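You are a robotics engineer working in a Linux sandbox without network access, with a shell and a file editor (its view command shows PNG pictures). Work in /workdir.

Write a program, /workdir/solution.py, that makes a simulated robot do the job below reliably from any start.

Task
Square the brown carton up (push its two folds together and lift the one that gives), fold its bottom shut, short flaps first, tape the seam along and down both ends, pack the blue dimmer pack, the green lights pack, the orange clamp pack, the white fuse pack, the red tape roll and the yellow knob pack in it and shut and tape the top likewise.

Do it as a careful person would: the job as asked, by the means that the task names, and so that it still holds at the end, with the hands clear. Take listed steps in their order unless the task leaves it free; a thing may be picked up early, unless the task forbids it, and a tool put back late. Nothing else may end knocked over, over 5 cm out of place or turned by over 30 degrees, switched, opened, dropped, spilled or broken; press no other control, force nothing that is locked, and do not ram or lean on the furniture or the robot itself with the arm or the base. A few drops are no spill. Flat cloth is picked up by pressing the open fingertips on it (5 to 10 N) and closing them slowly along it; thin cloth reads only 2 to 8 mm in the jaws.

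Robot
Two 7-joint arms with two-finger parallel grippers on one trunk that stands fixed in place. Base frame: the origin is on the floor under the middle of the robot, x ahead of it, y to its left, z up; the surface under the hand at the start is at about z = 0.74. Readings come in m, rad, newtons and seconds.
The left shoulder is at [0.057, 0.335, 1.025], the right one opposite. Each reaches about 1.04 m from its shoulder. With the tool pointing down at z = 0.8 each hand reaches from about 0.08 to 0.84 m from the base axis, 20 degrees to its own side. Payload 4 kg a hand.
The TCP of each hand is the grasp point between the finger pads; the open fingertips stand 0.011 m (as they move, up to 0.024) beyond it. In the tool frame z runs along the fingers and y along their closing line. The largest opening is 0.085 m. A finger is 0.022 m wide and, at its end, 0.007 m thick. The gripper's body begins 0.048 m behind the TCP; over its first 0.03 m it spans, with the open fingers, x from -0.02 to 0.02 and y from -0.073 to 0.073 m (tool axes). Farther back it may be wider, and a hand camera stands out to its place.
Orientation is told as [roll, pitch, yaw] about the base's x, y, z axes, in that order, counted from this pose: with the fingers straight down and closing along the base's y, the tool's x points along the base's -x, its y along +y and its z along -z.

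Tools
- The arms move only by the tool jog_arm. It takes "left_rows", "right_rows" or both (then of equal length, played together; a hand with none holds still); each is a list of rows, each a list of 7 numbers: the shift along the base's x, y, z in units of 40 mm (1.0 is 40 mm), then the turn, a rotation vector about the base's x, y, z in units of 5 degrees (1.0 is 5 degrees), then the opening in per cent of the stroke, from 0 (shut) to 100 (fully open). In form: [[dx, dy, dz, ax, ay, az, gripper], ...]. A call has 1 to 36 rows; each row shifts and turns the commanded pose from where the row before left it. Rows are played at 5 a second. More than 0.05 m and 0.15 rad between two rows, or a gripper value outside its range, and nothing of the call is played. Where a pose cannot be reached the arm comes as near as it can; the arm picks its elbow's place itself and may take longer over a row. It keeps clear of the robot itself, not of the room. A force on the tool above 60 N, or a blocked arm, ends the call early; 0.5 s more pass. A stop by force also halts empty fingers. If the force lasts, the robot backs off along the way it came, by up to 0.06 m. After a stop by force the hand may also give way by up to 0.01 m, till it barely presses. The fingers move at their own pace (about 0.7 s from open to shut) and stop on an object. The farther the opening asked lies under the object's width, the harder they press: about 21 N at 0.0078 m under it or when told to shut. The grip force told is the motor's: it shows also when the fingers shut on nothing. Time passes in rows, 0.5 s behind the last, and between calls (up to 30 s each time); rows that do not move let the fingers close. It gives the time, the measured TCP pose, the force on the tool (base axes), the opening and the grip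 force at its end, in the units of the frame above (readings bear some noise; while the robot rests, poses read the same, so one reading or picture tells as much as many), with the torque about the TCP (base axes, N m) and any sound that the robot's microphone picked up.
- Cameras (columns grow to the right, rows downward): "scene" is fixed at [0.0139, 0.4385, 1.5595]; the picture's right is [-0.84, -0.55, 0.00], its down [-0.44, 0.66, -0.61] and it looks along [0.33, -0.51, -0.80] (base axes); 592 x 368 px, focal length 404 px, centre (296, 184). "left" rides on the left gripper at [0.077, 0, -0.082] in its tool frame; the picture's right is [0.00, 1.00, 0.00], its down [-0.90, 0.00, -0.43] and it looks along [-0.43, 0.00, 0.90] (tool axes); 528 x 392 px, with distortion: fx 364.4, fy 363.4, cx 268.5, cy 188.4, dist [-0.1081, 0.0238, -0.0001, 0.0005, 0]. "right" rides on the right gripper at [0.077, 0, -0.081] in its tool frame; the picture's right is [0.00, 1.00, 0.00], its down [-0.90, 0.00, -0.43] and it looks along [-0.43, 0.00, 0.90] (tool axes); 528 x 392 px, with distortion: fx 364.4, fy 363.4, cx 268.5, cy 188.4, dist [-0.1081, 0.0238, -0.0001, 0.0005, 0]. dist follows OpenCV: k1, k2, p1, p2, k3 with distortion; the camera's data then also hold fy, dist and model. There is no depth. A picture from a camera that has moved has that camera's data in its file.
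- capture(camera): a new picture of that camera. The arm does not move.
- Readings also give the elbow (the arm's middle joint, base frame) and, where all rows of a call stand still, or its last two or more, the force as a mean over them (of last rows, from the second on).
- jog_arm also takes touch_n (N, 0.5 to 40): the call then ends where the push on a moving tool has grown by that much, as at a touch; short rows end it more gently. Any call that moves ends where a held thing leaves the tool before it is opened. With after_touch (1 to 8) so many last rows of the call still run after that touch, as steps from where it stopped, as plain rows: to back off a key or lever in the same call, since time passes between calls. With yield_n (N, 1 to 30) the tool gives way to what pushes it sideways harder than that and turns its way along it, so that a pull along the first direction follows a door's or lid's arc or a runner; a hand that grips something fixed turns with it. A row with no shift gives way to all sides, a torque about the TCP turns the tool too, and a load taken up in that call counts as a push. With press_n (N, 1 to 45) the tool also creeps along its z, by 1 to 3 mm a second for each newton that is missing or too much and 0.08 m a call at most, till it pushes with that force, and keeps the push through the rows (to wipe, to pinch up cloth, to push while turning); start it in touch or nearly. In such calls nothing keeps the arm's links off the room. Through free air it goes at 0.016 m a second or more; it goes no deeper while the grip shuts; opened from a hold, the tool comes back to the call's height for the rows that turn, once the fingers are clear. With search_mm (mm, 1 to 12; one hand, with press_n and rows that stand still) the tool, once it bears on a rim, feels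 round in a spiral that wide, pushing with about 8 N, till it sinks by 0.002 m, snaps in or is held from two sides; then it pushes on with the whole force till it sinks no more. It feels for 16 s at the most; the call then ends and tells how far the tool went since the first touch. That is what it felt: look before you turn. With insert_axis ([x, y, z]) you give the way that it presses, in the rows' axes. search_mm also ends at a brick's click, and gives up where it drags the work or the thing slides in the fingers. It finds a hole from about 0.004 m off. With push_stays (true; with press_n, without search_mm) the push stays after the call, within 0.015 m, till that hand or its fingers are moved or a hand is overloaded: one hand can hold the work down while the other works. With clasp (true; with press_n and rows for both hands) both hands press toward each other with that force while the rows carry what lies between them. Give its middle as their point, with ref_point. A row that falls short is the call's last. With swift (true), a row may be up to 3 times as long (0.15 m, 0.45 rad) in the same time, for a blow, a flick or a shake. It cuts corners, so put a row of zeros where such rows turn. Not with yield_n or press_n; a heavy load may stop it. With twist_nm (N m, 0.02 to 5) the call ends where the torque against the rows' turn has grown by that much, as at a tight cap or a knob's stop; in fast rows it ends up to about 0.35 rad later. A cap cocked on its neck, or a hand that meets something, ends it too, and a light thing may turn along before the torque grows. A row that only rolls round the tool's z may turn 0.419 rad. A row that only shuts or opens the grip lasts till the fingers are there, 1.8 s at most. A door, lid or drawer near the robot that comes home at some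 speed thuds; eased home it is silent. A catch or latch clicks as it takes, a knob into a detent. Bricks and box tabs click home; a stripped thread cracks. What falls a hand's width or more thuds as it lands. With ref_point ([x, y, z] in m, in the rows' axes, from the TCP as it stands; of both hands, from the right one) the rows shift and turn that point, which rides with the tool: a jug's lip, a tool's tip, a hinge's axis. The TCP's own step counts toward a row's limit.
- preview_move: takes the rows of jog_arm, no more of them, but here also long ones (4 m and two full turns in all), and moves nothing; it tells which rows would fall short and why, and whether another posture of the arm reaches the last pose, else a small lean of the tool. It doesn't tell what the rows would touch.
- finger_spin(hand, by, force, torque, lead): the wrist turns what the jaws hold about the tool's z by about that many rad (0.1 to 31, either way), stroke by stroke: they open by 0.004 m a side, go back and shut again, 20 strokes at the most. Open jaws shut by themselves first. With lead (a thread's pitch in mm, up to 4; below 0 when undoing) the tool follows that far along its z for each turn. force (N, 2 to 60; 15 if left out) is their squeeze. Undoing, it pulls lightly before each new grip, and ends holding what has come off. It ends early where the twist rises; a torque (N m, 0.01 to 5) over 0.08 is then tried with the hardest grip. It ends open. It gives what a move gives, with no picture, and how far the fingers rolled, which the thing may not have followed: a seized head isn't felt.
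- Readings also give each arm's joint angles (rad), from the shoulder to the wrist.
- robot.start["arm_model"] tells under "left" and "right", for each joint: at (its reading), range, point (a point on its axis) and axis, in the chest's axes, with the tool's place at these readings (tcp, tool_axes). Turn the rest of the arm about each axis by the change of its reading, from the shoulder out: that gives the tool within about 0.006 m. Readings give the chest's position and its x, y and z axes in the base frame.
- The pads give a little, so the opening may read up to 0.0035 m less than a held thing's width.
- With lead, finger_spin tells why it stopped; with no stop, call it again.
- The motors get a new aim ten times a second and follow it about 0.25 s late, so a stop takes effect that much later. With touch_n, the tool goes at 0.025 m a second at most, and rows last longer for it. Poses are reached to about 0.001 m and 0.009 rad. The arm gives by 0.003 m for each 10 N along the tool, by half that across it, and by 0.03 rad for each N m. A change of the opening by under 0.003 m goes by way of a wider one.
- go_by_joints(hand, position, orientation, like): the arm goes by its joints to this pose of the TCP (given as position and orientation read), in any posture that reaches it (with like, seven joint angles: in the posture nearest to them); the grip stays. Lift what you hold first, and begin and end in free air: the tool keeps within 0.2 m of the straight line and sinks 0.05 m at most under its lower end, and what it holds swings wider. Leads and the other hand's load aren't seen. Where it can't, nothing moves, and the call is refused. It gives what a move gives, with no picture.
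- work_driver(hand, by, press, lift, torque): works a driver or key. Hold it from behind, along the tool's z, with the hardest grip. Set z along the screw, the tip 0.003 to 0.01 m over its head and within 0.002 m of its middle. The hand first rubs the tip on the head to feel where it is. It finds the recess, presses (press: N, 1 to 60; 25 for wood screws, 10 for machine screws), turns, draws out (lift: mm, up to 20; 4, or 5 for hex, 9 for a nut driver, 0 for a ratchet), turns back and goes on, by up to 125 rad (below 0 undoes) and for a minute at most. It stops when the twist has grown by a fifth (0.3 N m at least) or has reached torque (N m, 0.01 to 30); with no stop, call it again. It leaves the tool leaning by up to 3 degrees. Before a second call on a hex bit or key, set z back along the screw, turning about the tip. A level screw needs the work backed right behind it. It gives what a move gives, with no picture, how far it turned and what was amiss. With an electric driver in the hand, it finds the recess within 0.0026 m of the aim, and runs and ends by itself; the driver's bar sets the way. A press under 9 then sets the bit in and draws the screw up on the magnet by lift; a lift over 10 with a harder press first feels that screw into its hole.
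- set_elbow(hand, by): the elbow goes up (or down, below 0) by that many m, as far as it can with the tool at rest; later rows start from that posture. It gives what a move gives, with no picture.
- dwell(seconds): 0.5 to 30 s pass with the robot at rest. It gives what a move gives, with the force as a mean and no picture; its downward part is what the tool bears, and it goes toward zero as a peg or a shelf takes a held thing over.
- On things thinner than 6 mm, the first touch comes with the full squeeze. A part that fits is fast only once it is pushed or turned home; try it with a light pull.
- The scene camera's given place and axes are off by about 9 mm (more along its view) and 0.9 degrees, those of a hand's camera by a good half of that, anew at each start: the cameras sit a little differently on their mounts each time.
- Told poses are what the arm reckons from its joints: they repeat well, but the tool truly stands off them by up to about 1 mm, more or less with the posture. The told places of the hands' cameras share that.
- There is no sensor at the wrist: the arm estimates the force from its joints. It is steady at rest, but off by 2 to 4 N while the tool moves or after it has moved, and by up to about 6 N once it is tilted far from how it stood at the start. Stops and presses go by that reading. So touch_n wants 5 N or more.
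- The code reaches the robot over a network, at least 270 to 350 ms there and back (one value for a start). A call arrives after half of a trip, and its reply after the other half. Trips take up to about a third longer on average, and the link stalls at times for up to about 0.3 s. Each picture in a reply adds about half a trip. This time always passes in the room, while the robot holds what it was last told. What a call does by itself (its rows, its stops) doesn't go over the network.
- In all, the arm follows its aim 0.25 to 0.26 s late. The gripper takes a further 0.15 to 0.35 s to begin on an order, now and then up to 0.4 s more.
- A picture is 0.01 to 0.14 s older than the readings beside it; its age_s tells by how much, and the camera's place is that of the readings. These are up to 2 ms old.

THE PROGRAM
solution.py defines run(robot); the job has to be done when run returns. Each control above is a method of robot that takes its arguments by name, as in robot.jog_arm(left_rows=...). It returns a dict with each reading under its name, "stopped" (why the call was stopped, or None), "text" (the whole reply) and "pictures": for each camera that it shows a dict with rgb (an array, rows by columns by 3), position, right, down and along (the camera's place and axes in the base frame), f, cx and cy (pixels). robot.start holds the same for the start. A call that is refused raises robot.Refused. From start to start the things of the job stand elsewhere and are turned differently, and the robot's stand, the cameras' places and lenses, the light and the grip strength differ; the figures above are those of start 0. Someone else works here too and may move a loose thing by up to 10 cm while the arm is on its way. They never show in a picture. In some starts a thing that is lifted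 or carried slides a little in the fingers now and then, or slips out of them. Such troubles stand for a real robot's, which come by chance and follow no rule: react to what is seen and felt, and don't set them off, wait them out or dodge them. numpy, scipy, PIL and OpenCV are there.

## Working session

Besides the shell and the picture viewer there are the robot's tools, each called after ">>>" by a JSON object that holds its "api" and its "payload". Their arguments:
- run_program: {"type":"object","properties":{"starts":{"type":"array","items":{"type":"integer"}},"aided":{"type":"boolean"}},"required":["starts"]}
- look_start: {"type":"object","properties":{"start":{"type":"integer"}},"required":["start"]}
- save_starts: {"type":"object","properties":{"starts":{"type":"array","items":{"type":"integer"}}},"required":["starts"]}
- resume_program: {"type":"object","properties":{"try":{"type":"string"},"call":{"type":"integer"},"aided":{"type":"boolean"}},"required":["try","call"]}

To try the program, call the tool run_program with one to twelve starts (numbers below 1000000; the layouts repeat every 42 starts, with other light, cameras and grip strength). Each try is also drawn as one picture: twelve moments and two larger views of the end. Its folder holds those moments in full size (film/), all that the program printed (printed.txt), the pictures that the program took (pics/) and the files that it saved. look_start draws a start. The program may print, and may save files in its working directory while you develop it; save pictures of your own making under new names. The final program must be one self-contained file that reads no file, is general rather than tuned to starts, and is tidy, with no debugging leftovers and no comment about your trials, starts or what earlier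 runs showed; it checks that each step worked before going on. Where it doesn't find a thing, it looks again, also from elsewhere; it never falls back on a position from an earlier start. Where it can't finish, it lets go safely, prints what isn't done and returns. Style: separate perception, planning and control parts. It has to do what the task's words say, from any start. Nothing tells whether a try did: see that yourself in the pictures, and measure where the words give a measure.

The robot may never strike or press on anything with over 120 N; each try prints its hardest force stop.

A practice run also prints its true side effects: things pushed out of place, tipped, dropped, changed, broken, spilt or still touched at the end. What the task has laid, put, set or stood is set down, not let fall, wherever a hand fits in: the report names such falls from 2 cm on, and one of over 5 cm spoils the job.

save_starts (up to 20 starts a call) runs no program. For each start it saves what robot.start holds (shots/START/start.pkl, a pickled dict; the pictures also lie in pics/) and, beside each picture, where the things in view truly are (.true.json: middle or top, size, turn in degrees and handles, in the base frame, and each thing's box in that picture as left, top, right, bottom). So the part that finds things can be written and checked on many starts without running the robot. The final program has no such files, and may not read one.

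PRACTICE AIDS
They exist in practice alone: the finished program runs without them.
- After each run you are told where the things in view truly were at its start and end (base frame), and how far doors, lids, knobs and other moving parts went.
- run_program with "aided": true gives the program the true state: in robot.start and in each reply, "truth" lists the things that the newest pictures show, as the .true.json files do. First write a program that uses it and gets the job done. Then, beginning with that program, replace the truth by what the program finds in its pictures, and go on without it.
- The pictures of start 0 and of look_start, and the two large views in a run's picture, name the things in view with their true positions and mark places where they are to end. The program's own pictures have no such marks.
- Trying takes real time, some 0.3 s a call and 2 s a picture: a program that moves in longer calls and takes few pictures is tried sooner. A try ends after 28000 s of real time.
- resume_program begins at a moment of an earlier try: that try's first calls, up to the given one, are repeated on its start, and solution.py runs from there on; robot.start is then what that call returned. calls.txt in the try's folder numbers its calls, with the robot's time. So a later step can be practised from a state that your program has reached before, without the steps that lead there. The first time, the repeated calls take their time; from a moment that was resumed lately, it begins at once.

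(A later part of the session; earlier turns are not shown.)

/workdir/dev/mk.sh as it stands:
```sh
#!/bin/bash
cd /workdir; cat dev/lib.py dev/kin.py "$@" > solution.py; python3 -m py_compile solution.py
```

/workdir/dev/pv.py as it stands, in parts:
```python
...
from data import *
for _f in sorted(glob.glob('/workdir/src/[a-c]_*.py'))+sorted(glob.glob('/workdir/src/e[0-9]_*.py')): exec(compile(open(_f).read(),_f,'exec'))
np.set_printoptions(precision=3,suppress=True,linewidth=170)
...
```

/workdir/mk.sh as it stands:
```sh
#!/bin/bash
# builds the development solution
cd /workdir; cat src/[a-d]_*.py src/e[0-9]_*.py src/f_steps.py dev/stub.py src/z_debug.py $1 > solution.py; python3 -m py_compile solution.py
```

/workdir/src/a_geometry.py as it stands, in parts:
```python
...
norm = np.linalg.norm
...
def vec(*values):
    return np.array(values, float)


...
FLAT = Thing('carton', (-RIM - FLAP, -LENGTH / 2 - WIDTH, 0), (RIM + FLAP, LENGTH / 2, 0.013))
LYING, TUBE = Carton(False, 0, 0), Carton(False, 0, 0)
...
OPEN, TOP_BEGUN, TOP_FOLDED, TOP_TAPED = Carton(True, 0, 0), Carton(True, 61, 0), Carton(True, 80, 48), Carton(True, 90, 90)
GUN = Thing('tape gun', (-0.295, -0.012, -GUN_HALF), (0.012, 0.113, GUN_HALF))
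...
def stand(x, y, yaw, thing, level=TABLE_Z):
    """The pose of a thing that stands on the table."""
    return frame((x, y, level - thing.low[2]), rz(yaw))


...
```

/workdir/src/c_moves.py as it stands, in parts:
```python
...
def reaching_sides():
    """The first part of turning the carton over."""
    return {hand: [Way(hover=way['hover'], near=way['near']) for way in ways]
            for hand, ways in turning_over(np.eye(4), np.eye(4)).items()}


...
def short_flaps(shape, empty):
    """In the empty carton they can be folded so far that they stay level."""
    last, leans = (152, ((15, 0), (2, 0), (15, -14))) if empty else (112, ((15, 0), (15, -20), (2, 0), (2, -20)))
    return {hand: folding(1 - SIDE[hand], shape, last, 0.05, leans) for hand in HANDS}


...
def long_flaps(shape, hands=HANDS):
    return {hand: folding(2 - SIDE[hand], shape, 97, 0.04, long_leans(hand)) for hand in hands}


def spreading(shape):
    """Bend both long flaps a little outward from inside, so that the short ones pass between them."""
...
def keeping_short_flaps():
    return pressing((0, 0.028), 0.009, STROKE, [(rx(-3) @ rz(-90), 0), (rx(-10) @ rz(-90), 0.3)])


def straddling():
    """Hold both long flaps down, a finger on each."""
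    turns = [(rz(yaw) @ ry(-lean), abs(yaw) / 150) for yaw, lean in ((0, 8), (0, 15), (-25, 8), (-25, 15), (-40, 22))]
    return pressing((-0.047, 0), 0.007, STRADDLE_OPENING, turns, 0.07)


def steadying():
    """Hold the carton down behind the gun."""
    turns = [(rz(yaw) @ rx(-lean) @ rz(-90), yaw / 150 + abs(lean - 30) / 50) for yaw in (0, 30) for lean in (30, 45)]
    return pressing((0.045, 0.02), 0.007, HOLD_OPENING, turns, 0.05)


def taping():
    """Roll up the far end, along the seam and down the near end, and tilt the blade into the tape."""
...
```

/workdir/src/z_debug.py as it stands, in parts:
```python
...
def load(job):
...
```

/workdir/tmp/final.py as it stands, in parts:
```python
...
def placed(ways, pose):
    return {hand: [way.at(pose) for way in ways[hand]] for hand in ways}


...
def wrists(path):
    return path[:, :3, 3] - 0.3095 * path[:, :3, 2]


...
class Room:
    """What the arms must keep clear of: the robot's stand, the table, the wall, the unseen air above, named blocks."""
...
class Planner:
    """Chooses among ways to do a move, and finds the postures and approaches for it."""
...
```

```bash
cd /workdir && cat src/b_planning.py | sed -n 150,400p
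```

```text
        for goal in path:
            q, _ = self.step(q, goal)
            q, miss = self.step(q, goal)
            course.append(q)
            worst = np.maximum(worst, miss)
        return np.stack(course, 1), worst

    def balls(self, q, load=NO_LOAD):
        """Balls (x, y, z, radius) that cover the arm and its load; q may have any leading shape."""
        p, R, joints, _ = self.forward(q.reshape(-1, 7))
        balls = arm_balls(joints[:, 1], joints[:, 3], joints[:, 5], p, R, load)
        return balls.reshape(*q.shape[:-1], -1, 4)


def ball_gap(a, b):
    """Smallest gap between two sets of balls (last but one axis)."""
    d = norm(a[..., :, None, :3] - b[..., None, :, :3], axis=-1) - a[..., :, None, 3] - b[..., None, :, 3]
    return d.min((-1, -2))


def apart(a, b):
    """Cost of two arms coming so near to each other."""
    return shortfall(np.min(ball_gap(a, b)), 0.045, 0.008, 0.025)


class Room:
    """What the arms must keep clear of: the robot's stand, the table, the wall, the unseen air above, named blocks."""

    def __init__(self):
        self.front_x, self.wall_y = 0.2, -0.68
        self.blocks = {}

    def put(self, name, pose, size):
        self.blocks[name] = inverse(pose), np.asarray(size) / 2

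    def drop(self, name):
        self.blocks.pop(name, None)

    def gap(self, balls, but=()):
        p = balls[..., :3]
        x, y, z = np.moveaxis(p, -1, 0)
        gaps = [y - self.wall_y, np.hypot(x + 0.05, y) - 0.04, np.maximum(0.6 - x, 1.45 - z),
                np.hypot(np.hypot(x - 0.06, np.abs(y) - 0.33), np.maximum(z - 0.96, 0)) - 0.05]
        if 'table' not in but:
            gaps.append(z - TABLE_Z)
        for name, (into, half) in self.blocks.items():
            if name not in but:
                out = np.abs(apply(into, p)) - half
                gaps.append(norm(np.maximum(out, 0), axis=-1) + np.minimum(out.max(-1), 0))
        return np.minimum.reduce(gaps) - balls[..., 3]


class Planner:
    """Chooses among ways to do a move, and finds the postures and approaches for it."""

    def __init__(self, start, room):
        self.room = room
        self.chains = {h: Chain(start['arm_model'][h], np.array(start['chest position'])) for h in HANDS}

    def margins(self, balls, joint_margin, touches):
        """What has to stay large along a course: (margin, wanted, least, scale of its cost)."""
        hand = (0.035, 0.008, 0.02) if touches is None else (0.015, -0.004, 0.015)
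        return [(self.room.gap(balls[:, :, 2:ARM.stop]).min(2), 0.06, 0.015, 0.03),
                (self.room.gap(balls[:, :, HAND], touches or ()).min(2), *hand),
                (ball_gap(balls[:, :, :len(UPPER_ARM)], balls[:, :, HAND]), 0.05, 0.015, 0.02),
                (joint_margin, 0.25, 0.05, 0.12)]

    def rate(self, hand, course, load, touches=None):
        """Cost of each joint course, and its balls.

        `touches` names what the hand works on. Without it the course leads through the air,
        and it is enough that no margin gets smaller than it is at the course's ends.
        """
        chain = self.chains[hand]
        balls = chain.balls(course, load)
        margins = self.margins(balls, chain.margin(course), touches)
        if touches is None:
            ends = [np.minimum(m[:, 0], np.maximum(m[:, -1], 0)) for m, *_ in margins]
            margins = [(m, np.minimum(wanted, end), np.minimum(least, end - 0.15 * scale), scale)
                       for end, (m, wanted, least, scale) in zip(ends, margins)]
        cost = sum(shortfall(m.min(1), *limits) for m, *limits in margins)
        if course.shape[1] > 1:
            cost += shortfall(-np.abs(np.diff(course, axis=1)).max((1, 2)), -0.3, -0.9, 0.15)
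        return cost, balls

    def rate_work(self, hand, q, way, path, load, touches):
        """Cost of doing a way, whose fine path is given, from each posture q; and the balls along that path."""
        chain = self.chains[hand]
        course, miss = chain.track(q, path)
        cost, balls = self.rate(hand, course, load, touches)
        cost += way.cost + BARRED * (miss > LOST) + awkward(course[:, -1])
        if way.then:
            cost[np.argsort(cost)[10:]] = BARRED
            hopeful = cost < BARRED
            q = course[hopeful, -1]
            for sequel in way.then if hopeful.any() else ():
                more, _, q = self.rate_sequel(hand, q, sequel, load, touches)
                cost[hopeful] += more
        return cost, balls

    def rate_sequel(self, hand, q, way, load, touches):
        """For each posture: the cost of a way after the best change of the elbow's height, that change, the last posture."""
        chain = self.chains[hand]
        postures, rises = chain.elbow_choices(q, way.path[0])
        course, miss = chain.track(postures.reshape(-1, 7), refine(way.path)[0])
        cost = (self.rate(hand, course, load, touches)[0] + BARRED * (miss > LOST)).reshape(rises.shape) + np.abs(rises)
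        best = np.arange(len(q)), cost.argmin(1)
        return cost[best], rises[best], course[:, -1].reshape(postures.shape)[best]

    def ease(self, hand, way, load, touches):
        """A quick guess at a way's cost, for an arm that has the best of a few elbow places at each pose."""
        chain, path = self.chains[hand], np.concatenate([part.path for part in (way, *way.then)])
        if not chain.reaches(path):
            return BARRED
        swivels = np.arange(-40, 61, 20) * -SIDE[hand]
        elbow, poses = chain.elbows(path, swivels).reshape(-1, 3), np.tile(path, (len(swivels), 1, 1))
        wrist = wrists(poses)
        balls = arm_balls(chain.shoulder, elbow, wrist, poses[:, :3, 3], poses[:, :3, :3], load)
        bend = np.arccos(np.clip(((wrist - elbow) * poses[:, :3, 2]).sum(1) / chain.fore, -1, 1))
        spare = np.minimum(chain.limits[5, 1] - bend, 8 * (0.735 - norm(wrist - chain.shoulder, axis=1)))
        cost = sum(shortfall(m, *limits) for m, *limits in self.margins(balls[:, None], spare[:, None], touches))
        return way.cost + (cost.reshape(len(swivels), -1) + np.abs(swivels)[:, None] / 400).min(0).max()

    def ease_of(self, ways, touches, load=NO_LOAD):
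        """The same for a move: each hand takes its easiest way."""
        return sum(min(self.ease(hand, way, load, touches) for way in ways[hand]) for hand in ways)

    def rate_pair(self, ways, touches, loads):
        """Cost of a two-handed move from the best postures, however these are reached."""
        fine, options = iter(refine(*(way.path for h in HANDS for way in ways[h]))), []
        for h in HANDS:
            starts = [(self.chains[h].postures(path[0]), way, path) for way, path in zip(ways[h], fine) if self.chains[h].reaches(path)]
            rated = [self.rate_work(h, *start, loads[h], touches) for start in starts if len(start[0])]
            if not rated:
                return BARRED
            options.append([np.concatenate([part[i][np.argsort(part[0])[:4]] for part in rated]) for i in (0, 1)])
        (left, left_balls), (right, right_balls) = options
        return min(a + b + apart(A, B) for a, A in zip(left, left_balls) for b, B in zip(right, right_balls))

    def squeeze(self, poses, touches):
        """Cost of how near a hand comes to things at these poses."""
        balls = np.concatenate([np.column_stack([apply(pose, HAND_BALLS[:, :3]), HAND_BALLS[:, 3]]) for pose in poses])
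        return shortfall(self.room.gap(balls, touches).min(), 0.02, -0.006, 0.012)

    def leads(self, hand, start, goal):
        """Ways through the air from one pose to another: straight, over, or back toward the arm's own side."""
        twist = np.degrees(turn_between(start, goal)[2])
        home = vec(0.36, 0.22 * SIDE[hand], 1.12)
        for extra in (0, -360 * np.sign(twist)) if abs(twist) > 80 else (0,):
            for lift, pull in ((0, 0), (0.09, 0), (0.05, 0.45), (0.1, 0.8)):
                vias = [blend(start, goal, share) for share in (0.25, 0.5, 0.75)]
                yield [frame(place(M) + EZ * lift + (home - place(M)) * pull, rz(extra * (i + 1) / 4) @ M[:3, :3])
                       for i, M in enumerate(vias)] + [goal] if extra or lift else [goal]

    def direct_plans(self, hand, q0, start, way, path, load, touches):
        """Plans that go through the air to the start of a fine path in the posture the arm has."""
        chain, found = self.chains[hand], []
        for lead in self.leads(hand, start, path[0]):
            fine, = refine([start] + lead)
            if chain.reaches(fine[1:]):
                course, miss = chain.track(q0[None], fine)
                lead_cost, lead_balls = self.rate(hand, course, load)
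                if miss[0] > LOST or lead_cost[0] > BARRED:
                    continue
                work_cost, work_balls = self.rate_work(hand, course[:, -1], way, path, load, touches)
                cost = lead_cost[0] + work_cost[0] + 0.012 * len(fine)
                found.append(Plan(cost, way, lead, [], lead_balls[0], work_balls[0]))
                if cost < GOOD:
                    break
        return found

    def swung_plans(self, hand, q0, start, way, path, load, touches, other=None):
        """Plans that swing the arm by its joints into another posture for the path, if need be round the `other` arm."""
        chain, found = self.chains[hand], []
        postures = chain.postures(path[0])
        if not len(postures):
            return found
        work_cost, work_balls = self.rate_work(hand, postures, way, path, load, touches)
        work_cost += 0.3 + 0.25 * np.abs(postures - q0).max(1)
        keep = np.array([i for i in np.argsort(work_cost)[:12] if work_cost[i] < BARRED], int)
        for lift, sink, detours in SWINGS if len(keep) else ():
            up, down = refine([start, raised(start, lift)])[0], refine([path[0], raised(path[0], sink)])[0]
            (before, miss_up), (after, miss_down) = chain.track(q0[None], up), chain.track(postures[keep], down)
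            i, after, miss_down = (np.repeat(a, max(detours, 1), 0) for a in (keep, after, miss_down))
            first, last = np.repeat(before[:, -1:], len(i), 0), after[:, -1:]
            via = (first + last) / 2 + np.random.default_rng(0).normal(0, 0.45 * bool(detours), first.shape) * DETOUR
            if detours:     # some come in from their own side
                via[::2] = last[::2] + 0.3 * (via - (first + last) / 2)[::2] - 0.7 * np.eye(7)[0]
            swings = [a + (b - a) * np.linspace(0, 1, 12)[:, None] for a, b in ((first, via), (via, last))]
            course = np.concatenate([np.repeat(before, len(i), 0), *swings, after[:, ::-1]], 1)
            cost, balls = self.rate(hand, course, load)
            cost += work_cost[i] + BARRED * (np.maximum(miss_up, miss_down) > LOST) + lift + sink + 0.5 * bool(detours)
            for j in np.flatnonzero(cost < BARRED) if other is not None else ():
                cost[j] += apart(balls[j], other)
            found += [Plan(cost[j], way, up[-1:] if lift else [], [via[j, 0], last[j, 0]] if detours else [last[j, 0]],
                           balls[j], work_balls[i[j]]) for j in np.argsort(cost)[:6]]
            if cost.min() < (BARRED if detours else work_cost.min() + 0.4):
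                break
        return found

    def choose(self, arms, ways, touches):
        """The best of the ways for one hand or both: (cost, [(hand, plan), ...] in the order to approach)."""
        ways = {h: [way for way in ways[h] if self.chains[h].reaches(way.path)] for h in ways}
        if not all(ways.values()):
            return BARRED, None
        fine = iter(refine(*(way.path for h in ways for way in ways[h])))
        ways = {h: [(way, next(fine)) for way in ways[h]] for h in ways}
        now = {h: self.chains[h].balls(arms.joints(h), arms.load[h]) for h in HANDS}
        plans, best = {h: [] for h in ways}, (BARRED, None)

        for effort in ('direct', 'swung', 'swung round'):
            others = {h: plans[h][0].work_balls[0] if plans.get(h) else now[h] for h in HANDS}
            for h in ways:
                search = {'direct': self.direct_plans, 'swung': self.swung_plans,
                          'swung round': functools.partial(self.swung_plans, other=others[OTHER[h]])}[effort]
                found = [plan for way, path in ways[h]
                         for plan in cheapest(search(h, arms.joints(h), arms.aim[h], way, path, arms.load[h], touches), 6)]
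                plans[h] = cheapest(plans[h], 14) + cheapest(found, 14)
            best = best_order(plans, now, best)
            if best[0] < (GOOD * len(ways) if effort == 'direct' else BARRED):
                break
        return best


def cheapest(plans, count):
    return sorted((plan for plan in plans if plan.cost < BARRED), key=lambda plan: plan.cost)[:count]


def best_order(plans, now, best):
    """The plans, one for each hand, and their order, that keep the arms apart and cost least, if less than `best`."""
    for chosen in itertools.product(*plans.values()):
        cost = sum(plan.cost for plan in chosen)
        for order in itertools.permutations(zip(plans, chosen)) if cost < best[0] else ():
            (first, a), (_, b) = order[0], order[-1]
            clash = apart(a.lead_balls, now[OTHER[first]])
            if len(order) == 2:
                clash += apart(b.lead_balls, a.work_balls[0]) + apart(a.work_balls, b.work_balls)
            else:
                clash += apart(a.work_balls, now[OTHER[first]])
            if cost + clash < best[0]:
                best = (cost + clash, order)
    return best
```

```bash
cd /workdir && ./mk.sh && cat dry.sh dryall.sh; ls shots/35 shots/35/pics; (time timeout 500 ./dry.sh 35) 2>&1 | cut -c1-200 | tail -40
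```

```text
#!/bin/bash
cd /workdir/tmp/w; OMP_NUM_THREADS=1 OPENBLAS_NUM_THREADS=1 python3 -u ../../dev/mock.py "$@" | cut -c1-${W:-200} | grep -v "\] lag\|\] push\|\] 0$\|\] \[\]"
#!/bin/bash
cd /workdir; cp solution.py tmp/sol_mock.py; mkdir -p tmp/dry; L=${@:-$(seq 0 41)}
for n in $L; do echo $n; done | SOL=/workdir/tmp/sol_mock.py nice xargs -P 2 -I{} sh -c './dry.sh {} > tmp/dry/{}.txt 2>&1'
shots/35:
pics
start.pkl

shots/35/pics:
000_left.json
000_left.png
000_left.true.json
000_right.json
000_right.png
000_right.true.json
000_scene.json
000_scene.png
000_scene.true.json
===== 35
[0 0s] STEP 0 find the things call 0 cpu 0 real 0
[8 13s]   plan survey look 0.0s cost 100.0 []
[8 13s]   plan survey look 0.0s cost 100.0 []
[8 13s]   plan survey look 0.0s cost 100.0 []
[11 16s]   plan survey look 0.0s cost 100.0 []
[11 16s]   plan survey look 0.0s cost 100.0 []
[16 26s] STEP 1 square the carton up call 16 cpu 1 real 1
[18 28s]   spot lay_ready 0.1s [ 0.648 -0.179] 0 0.0 [0.6 0. ]
[25 39s]   spot lay_ready 0.0s [ 0.648 -0.179] 0 0.0 [0. 0.]
[39 81s] STEP 2 stand it bottom up call 39 cpu 3 real 3
Trying again to stand it bottom up: there is no room on the table that the arms reach.
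[39 81s] TROUBLE ['stand_up', 'station', '_spy_easiest', 'easiest']
Trying again to stand it bottom up: there is no room on the table that the arms reach.
[40 83s] TROUBLE ['stand_up', 'station', '_spy_easiest', 'easiest']
Trying again to stand it bottom up: there is no room on the table that the arms reach.
[40 83s] TROUBLE ['stand_up', 'station', '_spy_easiest', 'easiest']
Trying again to stand it bottom up: there is no room on the table that the arms reach.
[40 83s] TROUBLE ['stand_up', 'station', '_spy_easiest', 'easiest']
[40 83s] FAILED (Trouble('there is no room on the table that the arms reach'), ['do', 'stand_up', 'station', '_spy_easiest', 'easiest'])

real	0m6.345s
user	0m6.292s
sys	0m0.051s
```

>>> {"api": "look_start", "payload": {"start": 35}}

```text
t: 0.0
left_position: [0.5164, 0.1694, 0.9759]
left_orientation: [0.0, 0.0, 0.0]
left_ft_force: [0.0, 0.0, 0.0]
left_wrist_torque: [0.0, 0.0, 0.0]
left_width: 0.0853
left_grasp_force: 0.1
left_joint angles: [-0.103, 0.579, -0.733, 1.452, 0.396, 1.262, 2.471]
left_elbow: [0.2849, 0.36, 1.3789]
right_position: [0.4885, -0.2377, 1.0277]
right_orientation: [0.0, -0.002, 0.0]
right_ft_force: [0.0, 0.0, 0.0]
right_wrist_torque: [0.0, 0.0, 0.0]
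right_width: 0.0853
right_grasp_force: 0.0
right_joint angles: [-0.461, 0.541, -1.094, 1.496, 0.485, 1.396, 2.484]
right_elbow: [0.246, -0.432, 1.3881]
chest position: [0.0001, -0.0001, 1.0248]
chest axes: [[1.0, 0.0004, 0.0], [-0.0004, 1.0, 0.0], [0.0, 0.0, 1.0]]
pictures: runs/062_start35/pics/000_scene.png, runs/062_start35/pics/000_right.png, runs/062_start35/pics/000_left.png
```

View /workdir/runs/062_start35/pics/000_scene.png

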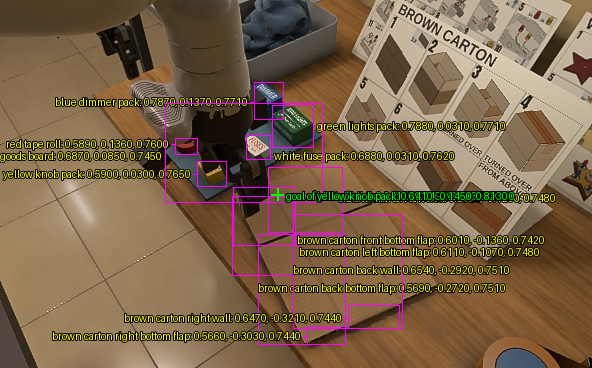

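```bash
cd /workdir && cat dev/mock.py; sed -n 1,150p src/b_planning.py
```

```text
"""Kinematics-only stand-in for the robot: checks that plans exist and rows are legal."""
import os,sys,pickle,json,numpy as np
from scipy.spatial.transform import Rotation as Rot
sys.path.insert(0,'/workdir/dev'); from layouts import things
class Refused(Exception): pass
class Mock:
    offline=True; Refused=Refused
    def __init__(s,S,n):
        s.S=S; s.start=pickle.load(open(f'/workdir/shots/{n%42}/start.pkl','rb'))
        s.start['truth']=things(n)
        s.k={h:S['Chain'](s.start['arm_model'][h],np.array(s.start['chest position'])) for h in S['HANDS']}
        s.q={h:np.array(s.start[h+'_joint angles']) for h in s.k}; s.t=0; s.w={h:0.085 for h in s.k}
        s.cmd={h:s.pose(h) for h in s.k}
    def pose(s,h):
        p,R,_,_=s.k[h].forward(s.q[h][None]); return s.S['frame'](p[0],R[0])
    def reply(s):
        r=dict(stopped=None,text='t:',t=s.t,pictures={c:None for c in ('left','right','scene')})
        for h in s.k:
            M=s.pose(h); r[h+'_position']=M[:3,3].tolist(); r[h+'_orientation']=Rot.from_matrix(M[:3,:3]@s.S['DOWN']).as_euler('xyz').tolist()
            r[h+'_joint angles']=s.q[h].tolist(); r[h+'_ft_force']=[0,0,0]; r[h+'_wrist_torque']=[0,0,0]; r[h+'_width']=s.w[h]; r[h+'_grasp_force']=0
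        return r
    def jog_arm(s,left_rows=None,right_rows=None,**k):
        n=0
        for h,rows in (('left',left_rows),('right',right_rows)):
            worst=0;mg=9
            for r in rows or ():
                d=np.array(r[:3])*0.04; a=np.radians(r[3:6])*5
                assert np.linalg.norm(d)<=0.0501 and np.linalg.norm(a)<=0.1501,r
                s.cmd[h]=s.S['frame'](s.cmd[h][:3,3]+d,Rot.from_rotvec(a).as_matrix()@s.cmd[h][:3,:3])
                c,m=s.k[h].track(s.q[h][None],[s.cmd[h]]); s.q[h]=c[0,0]; worst=max(worst,m[0]); mg=min(mg,s.k[h].margin(s.q[h])); s.w[h]=r[6]*0.00085
            if worst>0.02 or mg<0.03: print('  MOCK',h,'miss %.3f margin %.2f'%(worst,mg))
            n=max(n,len(rows or ()))
        s.t+=n*0.2+0.9; return s.reply()
    def go_by_joints(s,hand,position,orientation,like):
        s.q[hand]=np.array(like); s.cmd[hand]=s.S['frame'](position,Rot.from_euler('xyz',orientation).as_matrix()@s.S['DOWN']); s.t+=3.2; return s.reply()
    def capture(s,camera): s.t+=0.5; return s.reply()
    def dwell(s,seconds): s.t+=seconds; return s.reply()
    def set_elbow(s,hand,by):
        c,r=s.k[hand].elbow_choices(s.q[hand][None],s.cmd[hand]); s.q[hand]=c[0,np.abs(r[0]-by).argmin()]; s.t+=3; return s.reply()
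if __name__=='__main__':
    for n in sys.argv[1:]:
        S={}; exec(compile(open(os.environ.get('SOL','/workdir/solution.py')).read(),'solution.py','exec'),S); print('=====',n); S['run'](Mock(S,int(n)))

# ---------------------------------------------------------------- planning

# Balls that cover the hand (x, y, z in the tool frame, radius): wrist, cameras, links, fingertips.
HAND_BALLS = np.array([
    (0, 0, -0.25, 0.046), (0, 0, -0.18, 0.046), (0, 0, -0.11, 0.046), (-0.035, 0, -0.09, 0.025),
    (0.05, 0.02, -0.17, 0.03), (0.05, -0.02, -0.17, 0.03), (0.075, 0, -0.09, 0.027),
    (0, 0.042, -0.055, 0.026), (0, -0.042, -0.055, 0.026), (0, 0.03, 0, 0.016), (0, -0.03, 0, 0.016)])
UPPER_ARM = ((0.1, 0.06), (0.25, 0.06), (0.42, 0.056), (0.6, 0.052), (0.8, 0.056), (1.0, 0.062))   # share, radius
FOREARM = ((0.25, 0.052), (0.5, 0.048), (0.75, 0.048), (1.0, 0.052))
ARM = slice(0, len(UPPER_ARM) + len(FOREARM) + 1)       # links and wrist among an arm's balls
HAND = slice(ARM.stop, None)
TIPS = slice(ARM.stop + len(HAND_BALLS) - 3, ARM.stop + len(HAND_BALLS) - 1)
NO_LOAD = np.zeros((0, 4))
BARRED = 100.0                                          # cost of a plan that can't be carried out

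GOOD = 1.0                                              # cost below which no better plan is sought
DETOUR = vec(1, 1, 0.5, 1, 0.5, 1, 0.5)                 # how far each joint may stray on a detour
SWINGS = ((0, 0, 0), (0.1, 0, 0), (0.1, 0.1, 0), (0.05, 0.04, 8), (0.16, 0, 30), (0.16, 0.04, 30))    # lift, sink, detours tried
LOST = 0.04                                             # miss (m, rad) at which an arm has lost its path

# How a hand gets to a way's start: through the poses `lead`, then by its joints through `postures`.
Plan = namedtuple('Plan', 'cost way lead postures lead_balls work_balls')


class Way:
    """One way to do a move with one hand: named stages of poses, from free air on.

    `then` holds the ways that follow it, each after the elbow has been set anew; `goal` is where it leaves its thing.
    """

    def __init__(self, cost=0.0, then=(), goal=None, **stages):
        self.cost, self.then, self.goal = cost, then, goal
        self.stages = {name: np.reshape(poses, (-1, 4, 4)) for name, poses in stages.items()}
        self.path = np.concatenate(list(self.stages.values()))

    def __getitem__(self, stage):
        return self.stages[stage]

    def at(self, pose):
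        """This way, laid out in a thing's own frame, for that thing at `pose`."""
        return Way(self.cost, [way.at(pose) for way in self.then], **{n: pose @ s for n, s in self.stages.items()})


def placed(ways, pose):
    return {hand: [way.at(pose) for way in ways[hand]] for hand in ways}


def shortfall(value, wanted, least, scale):
    """Cost of a margin that is smaller than wanted."""
    return np.maximum(0, wanted - value) / scale + BARRED * (value < least)


def awkward(q):
    """Cost of ending in a posture from which other moves are hard to reach: shoulder wound up, wrist bent backward."""
    return 2 * np.maximum(0, np.abs(q[:, 0]) - 1.5) + 2.5 * (q[:, 5] < 0)


def wrists(path):
    return path[:, :3, 3] - 0.3095 * path[:, :3, 2]


def arm_balls(shoulder, elbow, wrist, p, R, load):
    """Balls (x, y, z, radius) that cover an arm, its hand at the places p with the axes R, and its load."""
    links = [a + (b - a) * share for a, b, link in ((shoulder, elbow, UPPER_ARM), (elbow, wrist, FOREARM))
             for share, _ in link]
    hand = np.vstack([HAND_BALLS, load])
    centres = np.concatenate([np.stack(links, 1), p[:, None] + hand[:, :3] @ R.transpose(0, 2, 1)], 1)
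    radii = np.concatenate([[r for _, r in UPPER_ARM + FOREARM], hand[:, 3]])
    return np.concatenate([centres, np.broadcast_to(radii[:, None], (len(p), len(radii), 1))], 2)


class Chain:
    """Kinematics of one arm, for many joint vectors at once."""

    def __init__(self, model, chest):
        self.home = np.array(model['at'])
        self.limits = np.array(model['range'])
        self.points = np.array(model['point']) + chest
        self.axes = np.array([unit(np.array(a)) for a in model['axis']])
        u, _, vt = np.linalg.svd(np.array(model['tool_axes']).T)
        self.tool = frame(np.array(model['tcp']) + chest, u @ vt)
        self.skew = np.array([np.cross(np.eye(3), a) for a in self.axes])
        self.shoulder = self.points[1]
        self.upper, self.fore = norm(self.points[3] - self.points[1]), norm(self.points[5] - self.points[3])

    def forward(self, q):
        """Tool places, tool axes, joint places and joint axes."""
        d = (q - self.home)[..., None, None]
        turns = np.eye(3) + np.sin(d) * self.skew + (1 - np.cos(d)) * (self.skew @ self.skew)
        R, t = np.broadcast_to(np.eye(3), (len(q), 3, 3)), np.zeros((len(q), 3))
        joints, axes = np.empty((2, len(q), 7, 3))
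        for i in range(7):
            joints[:, i], axes[:, i] = R @ self.points[i] + t, R @ self.axes[i]
            R = R @ turns[:, i]
            t = joints[:, i] - R @ self.points[i]
        return R @ place(self.tool) + t, R @ self.tool[:3, :3], joints, axes

    def step(self, q, goal, damping=1e-5):
        """One least-squares step toward the goal, and the miss before it."""
        p, R, joints, axes = self.forward(q)
        J = np.concatenate([np.cross(axes, p[:, None] - joints), axes], 2)
        miss = np.hstack([place(goal) - p, Rotation.from_matrix(goal[:3, :3] @ R.transpose(0, 2, 1)).as_rotvec()])
        dq = (J @ np.linalg.solve(J.transpose(0, 2, 1) @ J + damping * np.eye(6), miss[..., None]))[..., 0]
        return q + dq / np.maximum(1, 2 * np.abs(dq).max(1, keepdims=True)), np.abs(miss).max(1)

    def margin(self, q):
        return np.minimum(q - self.limits[:, 0], self.limits[:, 1] - q).min(-1)

    def reaches(self, path):
        """A quick test: does the wrist stay within the arm's span?"""
        span = norm(wrists(np.asarray(path)) - self.shoulder, axis=1)
        return span.min() > 0.252 and span.max() < 0.728

    def elbows(self, path, swivels):
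        """Where the elbow is along the path, turned from its highest place by each of the swivels."""
        line = wrists(path) - self.shoulder
        span = norm(line, axis=1, keepdims=True)
        line = line / span
        up = EZ - line * line[:, 2:]
        up /= norm(up, axis=1, keepdims=True)
        foot = (self.upper ** 2 - self.fore ** 2 + span ** 2) / (2 * span)
        out = cos(swivels)[:, None, None] * up + sin(swivels)[:, None, None] * np.cross(line, up)
        return self.shoulder + line * foot + out * np.sqrt(self.upper ** 2 - foot ** 2)

    def elbow_choices(self, q, pose):
        """For each posture, those that come of raising or lowering the elbow with the tool at rest; and by how much."""
        way = np.repeat((1, -1), len(q))[:, None]
        postures = [np.vstack([q, q])]
        for _ in range(12):
            p, _, joints, axes = self.forward(postures[-1])
            free = np.linalg.svd(np.concatenate([np.cross(axes, p[:, None] - joints), axes], 2))[0][:, :, -1]
            rise = (np.cross(axes[:, :3], joints[:, 3:4] - joints[:, :3])[..., 2] * free[:, :3]).sum(1, keepdims=True)
            moved = self.step(postures[-1] + 0.16 * way * np.sign(rise) * free, pose)[0]
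            postures.append(np.where((self.margin(moved)[:, None] > 0.08) & (np.abs(rise) > 0.012), moved, postures[-1]))
        postures = np.concatenate(np.split(np.stack(postures, 1)[:, ::2], 2), 1)
        heights = self.forward(postures.reshape(-1, 7))[2][:, 3, 2].reshape(len(q), -1)
        return postures, heights - heights[:, :1]

    def postures(self, goal, tries=120):
        q = np.random.default_rng(0).uniform(*self.limits.T, (tries, 7))
        for i in range(20):
            q, miss = self.step(q, goal, 1e-3 if i < 15 else 1e-5)
        q = wrap(q, 2 * np.pi)
        return q[(miss < 1e-3) & (self.margin(q) > 0.06)]

    def track(self, q, path):
        """Joint angles along the path from each start q, as the arm's own control finds them."""
        course, worst = [], np.zeros(len(q))
        for goal in path:
```

```bash
cd /workdir && cat > tmp/l35.py <<'EOF'
import sys,pickle,numpy as np,glob
for _f in sorted(glob.glob('/workdir/src/[a-c]_*.py')): exec(open(_f).read())
st=pickle.load(open('/workdir/shots/35/start.pkl','rb')); room=Room(); room.front_x,room.wall_y=0.498,-0.744-0.05+0.02; pl=Planner(st,room)
shape=vec(0,0,0,0,0)
M=dict(tape=taping(),short=short_flaps(shape,True),strad=straddling(),steady=steadying(),long=long_flaps(shape),sides=reaching_sides(),keep=keeping_short_flaps(),spread=spreading(shape))
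def span(move,pose):
    return max(min(norm(wrists(np.concatenate([p.path for p in (w,*w.then)]))-pl.chains[h].shoulder,axis=1).max() for w in ws) for h,ws in placed(move,pose).items())
print(list(M))
for thing in (TUBE,OPEN):
  for x in (0.6,):
    for y in (-0.35,-0.25,-0.15,-0.05):
        for yaw in (-20,0,20,40,60,80):
            pose=stand(x,y,yaw,thing)
            print(x,y,yaw,' '.join('%.2f'%span(m,pose) for m in M.values()))
EOF
python3 tmp/l35.py
```

```text
['tape', 'short', 'strad', 'steady', 'long', 'sides', 'keep', 'spread']
0.6 -0.35 -20 0.71 1.05 0.76 0.73 0.72 0.75 0.88 0.75
0.6 -0.35 0 0.77 1.02 0.77 0.68 0.68 0.65 0.86 0.71
0.6 -0.35 20 0.82 0.95 0.81 0.66 0.67 0.72 0.85 0.67
0.6 -0.35 40 0.85 0.88 0.85 0.64 0.75 0.78 0.84 0.71
0.6 -0.35 60 0.86 0.81 0.90 0.65 0.81 0.82 0.85 0.77
0.6 -0.35 80 0.86 0.77 0.96 0.69 0.85 0.84 0.86 0.81
0.6 -0.25 -20 0.67 0.98 0.69 0.67 0.67 0.71 0.82 0.69
0.6 -0.25 0 0.75 0.96 0.70 0.62 0.61 0.61 0.79 0.65
0.6 -0.25 20 0.80 0.90 0.73 0.59 0.63 0.69 0.78 0.61
0.6 -0.25 40 0.84 0.83 0.77 0.57 0.71 0.76 0.77 0.68
0.6 -0.25 60 0.86 0.76 0.82 0.57 0.78 0.81 0.77 0.75
0.6 -0.25 80 0.86 0.70 0.87 0.60 0.84 0.84 0.79 0.80
0.6 -0.15 -20 0.65 0.92 0.62 0.63 0.63 0.69 0.76 0.65
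0.6 -0.15 0 0.73 0.90 0.63 0.56 0.56 0.58 0.73 0.60
0.6 -0.15 20 0.80 0.86 0.65 0.53 0.61 0.67 0.72 0.59
0.6 -0.15 40 0.85 0.78 0.69 0.52 0.69 0.75 0.71 0.66
0.6 -0.15 60 0.88 0.71 0.74 0.50 0.77 0.81 0.71 0.74
0.6 -0.15 80 0.89 0.65 0.79 0.53 0.83 0.85 0.72 0.80
0.6 -0.05 -20 0.65 0.87 0.57 0.59 0.60 0.67 0.71 0.61
0.6 -0.05 0 0.73 0.85 0.57 0.52 0.53 0.56 0.69 0.56
0.6 -0.05 20 0.81 0.82 0.59 0.48 0.60 0.67 0.66 0.59
0.6 -0.05 40 0.87 0.75 0.62 0.46 0.69 0.75 0.65 0.66
0.6 -0.05 60 0.91 0.68 0.67 0.44 0.77 0.82 0.65 0.74
0.6 -0.05 80 0.93 0.62 0.72 0.45 0.85 0.87 0.66 0.81
0.6 -0.35 -20 0.69 1.03 0.74 0.72 0.70 0.75 0.86 0.73
0.6 -0.35 0 0.75 1.00 0.75 0.67 0.66 0.63 0.84 0.69
0.6 -0.35 20 0.80 0.94 0.79 0.65 0.65 0.71 0.83 0.65
0.6 -0.35 40 0.83 0.86 0.83 0.63 0.73 0.77 0.82 0.69
0.6 -0.35 60 0.84 0.79 0.89 0.63 0.79 0.81 0.83 0.75
0.6 -0.35 80 0.85 0.76 0.94 0.68 0.83 0.83 0.84 0.79
0.6 -0.25 -20 0.65 0.96 0.66 0.66 0.65 0.71 0.79 0.67
0.6 -0.25 0 0.73 0.94 0.67 0.60 0.60 0.59 0.77 0.62
0.6 -0.25 20 0.79 0.88 0.70 0.57 0.61 0.67 0.75 0.59
0.6 -0.25 40 0.83 0.81 0.75 0.56 0.69 0.75 0.75 0.66
0.6 -0.25 60 0.85 0.73 0.80 0.55 0.77 0.80 0.75 0.73
0.6 -0.25 80 0.85 0.68 0.86 0.59 0.82 0.83 0.77 0.78
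0.6 -0.15 -20 0.63 0.90 0.60 0.61 0.61 0.68 0.73 0.62
0.6 -0.15 0 0.71 0.88 0.60 0.55 0.54 0.56 0.71 0.57
0.6 -0.15 20 0.78 0.84 0.63 0.51 0.58 0.66 0.69 0.56
0.6 -0.15 40 0.83 0.76 0.67 0.50 0.67 0.73 0.68 0.65
0.6 -0.15 60 0.86 0.69 0.72 0.48 0.75 0.80 0.68 0.72
0.6 -0.15 80 0.87 0.62 0.78 0.51 0.82 0.84 0.69 0.78
0.6 -0.05 -20 0.62 0.84 0.54 0.58 0.58 0.66 0.68 0.58
0.6 -0.05 0 0.71 0.83 0.54 0.51 0.50 0.55 0.66 0.53
0.6 -0.05 20 0.79 0.80 0.56 0.46 0.57 0.65 0.64 0.57
0.6 -0.05 40 0.85 0.73 0.60 0.44 0.67 0.74 0.63 0.64
0.6 -0.05 60 0.89 0.65 0.65 0.42 0.76 0.81 0.62 0.73
0.6 -0.05 80 0.91 0.59 0.70 0.43 0.83 0.86 0.63 0.79
```

```bash
cd /workdir && for d in runs/05[1-7]* runs/061*; do python3 - $d <<'EOF'
import sys,re
d=sys.argv[1]
try: L=open(d+'/out.txt').read().split('\n')
except: sys.exit()
for l in L:
    m=re.match(r'\[(\d+) (\d+)s\] moved (.*?) (\d+|inf) e.*true \[(.*)\]',l)
    if m:
        v=[float(x) for x in m.group(5).split()]
        if (v[0]**2+v[1]**2)**.5>16: print(d[5:],l[:120])
    m=re.match(r'\[(\d+) (\d+)s\] find (GUN|FLAT|blue|green|orange|white|red|yellow).* off (\d+)',l)
    if m and int(m.group(4))>15 and int(m.group(1))>24: print(d[5:],l[:120])
EOF
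done; grep -l "lost its hold" runs/05[1-7]*/out.txt runs/061*/out.txt | wc -l; ls -d runs/05[1-7]* runs/061* | wc -l
```

```text
051_start50 [30 84s] find FLAT l [ 0.391 -0.153] 12 off 47 e0.41 c1.01 s0.96 err [-4.  -0.9  0.   0.1] 
051_start50 [38 104s] find FLAT l [ 0.396 -0.156] 9 off 31 e0.42 c0.99 s0.99 err [-3.8 -1.1  0.   0.2] 
052_start52 [26 60s] find green lights  l [0.504 0.038] -90 off 175 e0.43 c0.77 s1.00 err [-0.4  0.4  0.   0.6] 
052_start52 [26 60s] find orange clamp  l [0.401 0.143] 89 off 99 e0.50 c0.74 s1.00 err [-0.5  2.4  0.   1.2] 
052_start52 [26 60s] find white fuse pa l [0.403 0.036] -85 off 95 e0.55 c0.88 s1.00 err [-1.  1.  0. -0.] 
052_start52 [26 60s] find red tape roll l [0.302 0.141] 87 off 111 e0.46 c0.96 s1.00 err [-1.4  1.5  0.5  0. ] 
052_start52 [26 60s] find yellow knob p l [0.304 0.034] -1 off 113 e0.51 c0.78 s1.00 err [-1.9  1.1  0.   2.3] 
052_start55 [26 60s] find green lights  l [0.378 0.281] 4 off 114 e0.48 c0.82 s1.00 err [-0.6 -1.5  0.  -0.2] 
052_start55 [26 60s] find orange clamp  l [0.285 0.17 ] 4 off 54 e0.51 c0.60 s1.00 err [-0.3 -0.5  0.   0.6] 
052_start55 [26 60s] find white fuse pa l [0.389 0.182] 9 off 58 e0.55 c0.81 s1.00 err [-0.7 -1.2  0.  -0.6] 
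052_start55 [26 60s] find red tape roll l [0.295 0.073] 3 off 111 e0.48 c0.89 s1.00 err [-0.9 -0.7  0.5  0. ] 
052_start55 [26 60s] find yellow knob p l [0.4   0.085] 2 off 112 e0.56 c0.91 s1.00 err [-1.3  0.   0.  -0.3] 
052_start56 [29 85s] find FLAT l [ 0.358 -0.188] 2 off 16 e0.42 c0.99 s1.00 err [-0.7 -0.4  0.   0.1] 
054_start54 [42 120s] find FLAT l [ 0.473 -0.168] 1 off 37 e0.20 c1.02 s0.89 
054_start58 [43 122s] find FLAT l [ 0.322 -0.257] 1 off 50 e0.26 c1.01 s0.86 
054_start59 [42 123s] find FLAT l [ 0.322 -0.303] 1 off 58 e0.22 c1.03 s0.85 
054_start59 [166 552s] moved OPEN inf e0.02 c1.08 s0.54 true [-16.7  30.8   1.5 -35.7]
054_start59 [209 665s] moved green lights  67 e0.55 c0.95 s1.00 true [  3.1 -67.7   0.   -0.3]
054_start59 [211 670s] find green lights  l [0.465 0.052] 89 off 67 e0.47 c0.83 s1.00 err [-1.5 -1.2  0.   0.3] 
054_start59 [371 1138s] find GUN r [ 0.364 -0.581] -27 off 290 e0.46 c0.49 s1.00 
054_start60 [42 119s] find FLAT l [ 0.375 -0.199] 1 off 57 e0.19 c1.00 s0.89 
054_start62 [35 105s] find FLAT l [ 0.447 -0.266] 1 off 49 e0.26 c1.02 s0.87 
054_start62 [107 323s] find GUN r [ 0.657 -0.698] 14 off 60 e0.52 c0.65 s0.95 err [-0.1 -0.5  0.   0.1] 
054_start63 [42 126s] find FLAT l [ 0.322 -0.261] -1 off 58 e0.20 c1.00 s0.87 
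054_start64 [26 65s] find green lights  l [ 0.49  -0.062] -91 off 175 e0.41 c0.76 s1.00 err [0.  1.9 0.  0.8] 
054_start64 [26 65s] find orange clamp  l [0.39  0.044] 87 off 98 e0.49 c0.72 s1.00 err [-0.3  2.5  0.   0. ] 
054_start64 [26 65s] find white fuse pa l [ 0.39  -0.063] 94 off 99 e0.52 c0.90 s1.00 err [ 0.1  1.   0.  -0.2] 
054_start64 [26 65s] find red tape roll l [0.291 0.044] -62 off 111 e0.46 c0.94 s1.00 err [-0.9  1.9  0.5  0. ] 
054_start64 [26 65s] find yellow knob p l [ 0.291 -0.063] -3 off 113 e0.49 c0.81 s1.00 err [-0.7  0.9  0.   0.6] 
054_start64 [50 132s] find FLAT l [ 0.319 -0.293] -0 off 45 e0.24 c1.00 s0.88 
054_start64 [114 330s] find GUN r [ 0.536 -0.755] 0 off 41 e0.51 c0.59 s1.00 err [-0.8 -1.1  0.  -0.6] 
054_start64 [261 729s] moved yellow knob p inf e0.23 c0.07 s1.00 true [-95.7   2.9   0.   -3.4]
054_start64 [263 734s] find yellow knob p r [ 0.387 -0.065] -1 off 97 e0.58 c0.64 s1.00 err [ 0.1  0.5  0.  -0.6] 
054_start65 [26 64s] find blue dimmer p l [0.479 0.185] 94 off 127 e0.26 c0.74 s1.00 err [-48.7  -8.3   0.   -0.5] 
054_start65 [61 143s] find FLAT r [ 0.399 -0.151] 1 off 60 e0.42 c0.92 s1.00 err [ 0.7 -0.9  0.  -0.5] 
054_start65 [61 143s] find GUN r [ 0.573 -0.593] 7 off 93 e0.40 c0.48 s0.93 err [-0.3 -1.7  0.  -0.5] 
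054_start65 [67 170s] find blue dimmer p l [0.48  0.186] -85 off 123 e0.26 c0.72 s1.00 err [-48.3  -6.9   0.    0.7] 
054_start65 [108 266s] find FLAT r [ 0.399 -0.152] 1 off 61 e0.40 c0.91 s1.00 err [ 0.1 -1.5  0.  -0.2] 
054_start65 [108 266s] find GUN r [ 0.573 -0.593] 6 off 92 e0.41 c0.48 s0.93 err [-0.2 -1.7  0.  -0.6] 
054_start65 [114 284s] find blue dimmer p l [0.529 0.194] -86 off 170 e0.44 c0.47 s1.00 err [ 0.8  0.8  0.  -0.4] 
054_start65 [150 374s] find FLAT r [ 0.4   -0.151] 1 off 60 e0.38 c0.92 s1.00 err [ 0.6 -1.1  0.  -0.5] 
054_start65 [150 374s] find GUN r [ 0.574 -0.593] 7 off 93 e0.41 c0.48 s0.92 err [ 0.5 -1.7  0.  -0.5] 
055_start107 [33 101s] find FLAT l [ 0.364 -0.134] 0 off 38 e0.20 c1.03 s0.90 
055_start66 [35 116s] find FLAT l [ 0.32  -0.288] -1 off 56 e0.24 c1.00 s0.88 
055_start68 [40 112s] find FLAT l [ 0.416 -0.053] 0 off 45 e0.23 c1.02 s0.90 
055_start69 [42 110s] find FLAT l [ 0.37  -0.275] -2 off 44 e0.24 c0.99 s0.90 
055_start69 [66 204s] moved TUBE 102 e0.22 c1.24 s0.58 true [ 35.2 -42.3   0.  -29.1]
055_start70 [43 126s] find FLAT l [ 0.351 -0.23 ] -0 off 16 e0.21 c0.95 s0.92 
055_start71 [43 136s] find FLAT l [ 0.424 -0.235] 1 off 39 e0.25 c1.01 s0.89 
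055_start72 [29 70s] find FLAT l [ 0.359 -0.14 ] 3 off 18 e0.44 c1.13 s0.85 err [0.6 0.1 0.  0.3] 
055_start72 [43 114s] find FLAT l [ 0.325 -0.182] 5 off 59 e0.21 c1.02 s0.88 
055_start73 [48 167s] find FLAT l [ 0.351 -0.132] -0 off 20 e0.25 c1.01 s0.91 
055_start74 [42 138s] find FLAT l [ 0.319 -0.214] -1 off 40 e0.23 c1.03 s0.86 
061_start76 [42 114s] find FLAT l [ 0.368 -0.258] -1 off 54 e0.26 c1.06 s0.85 
061_start78 [45 124s] find FLAT l [ 0.372 -0.2  ] 1 off 50 e0.21 c1.03 s0.91 
061_start79 [44 112s] find FLAT r [ 0.359 -0.398] 3 off 119 e0.15 c0.98 s1.00 
061_start80 [43 116s] find FLAT l [ 0.306 -0.34 ] 3 off 72 e0.20 c1.02 s0.88 
061_start81 [42 113s] find FLAT l [ 0.323 -0.277] 2 off 49 e0.24 c1.03 s0.87 
061_start82 [35 104s] find FLAT l [ 0.4   -0.155] 1 off 37 e0.21 c1.02 s0.88 
061_start83 [34 99s] find FLAT l [ 0.375 -0.109] 2 off 56 e0.21 c1.00 s0.90 
061_start84 [45 119s] find FLAT l [ 0.323 -0.123] 2 off 47 e0.24 c1.00 s0.88 
061_start84 [183 562s] moved OPEN inf e0.05 c1.28 s0.56 true [  8.1 -18.8   1.5 -48.9]
061_start85 [33 96s] find FLAT l [ 0.38  -0.212] -1 off 44 e0.23 c1.01 s0.91 
9
46
```

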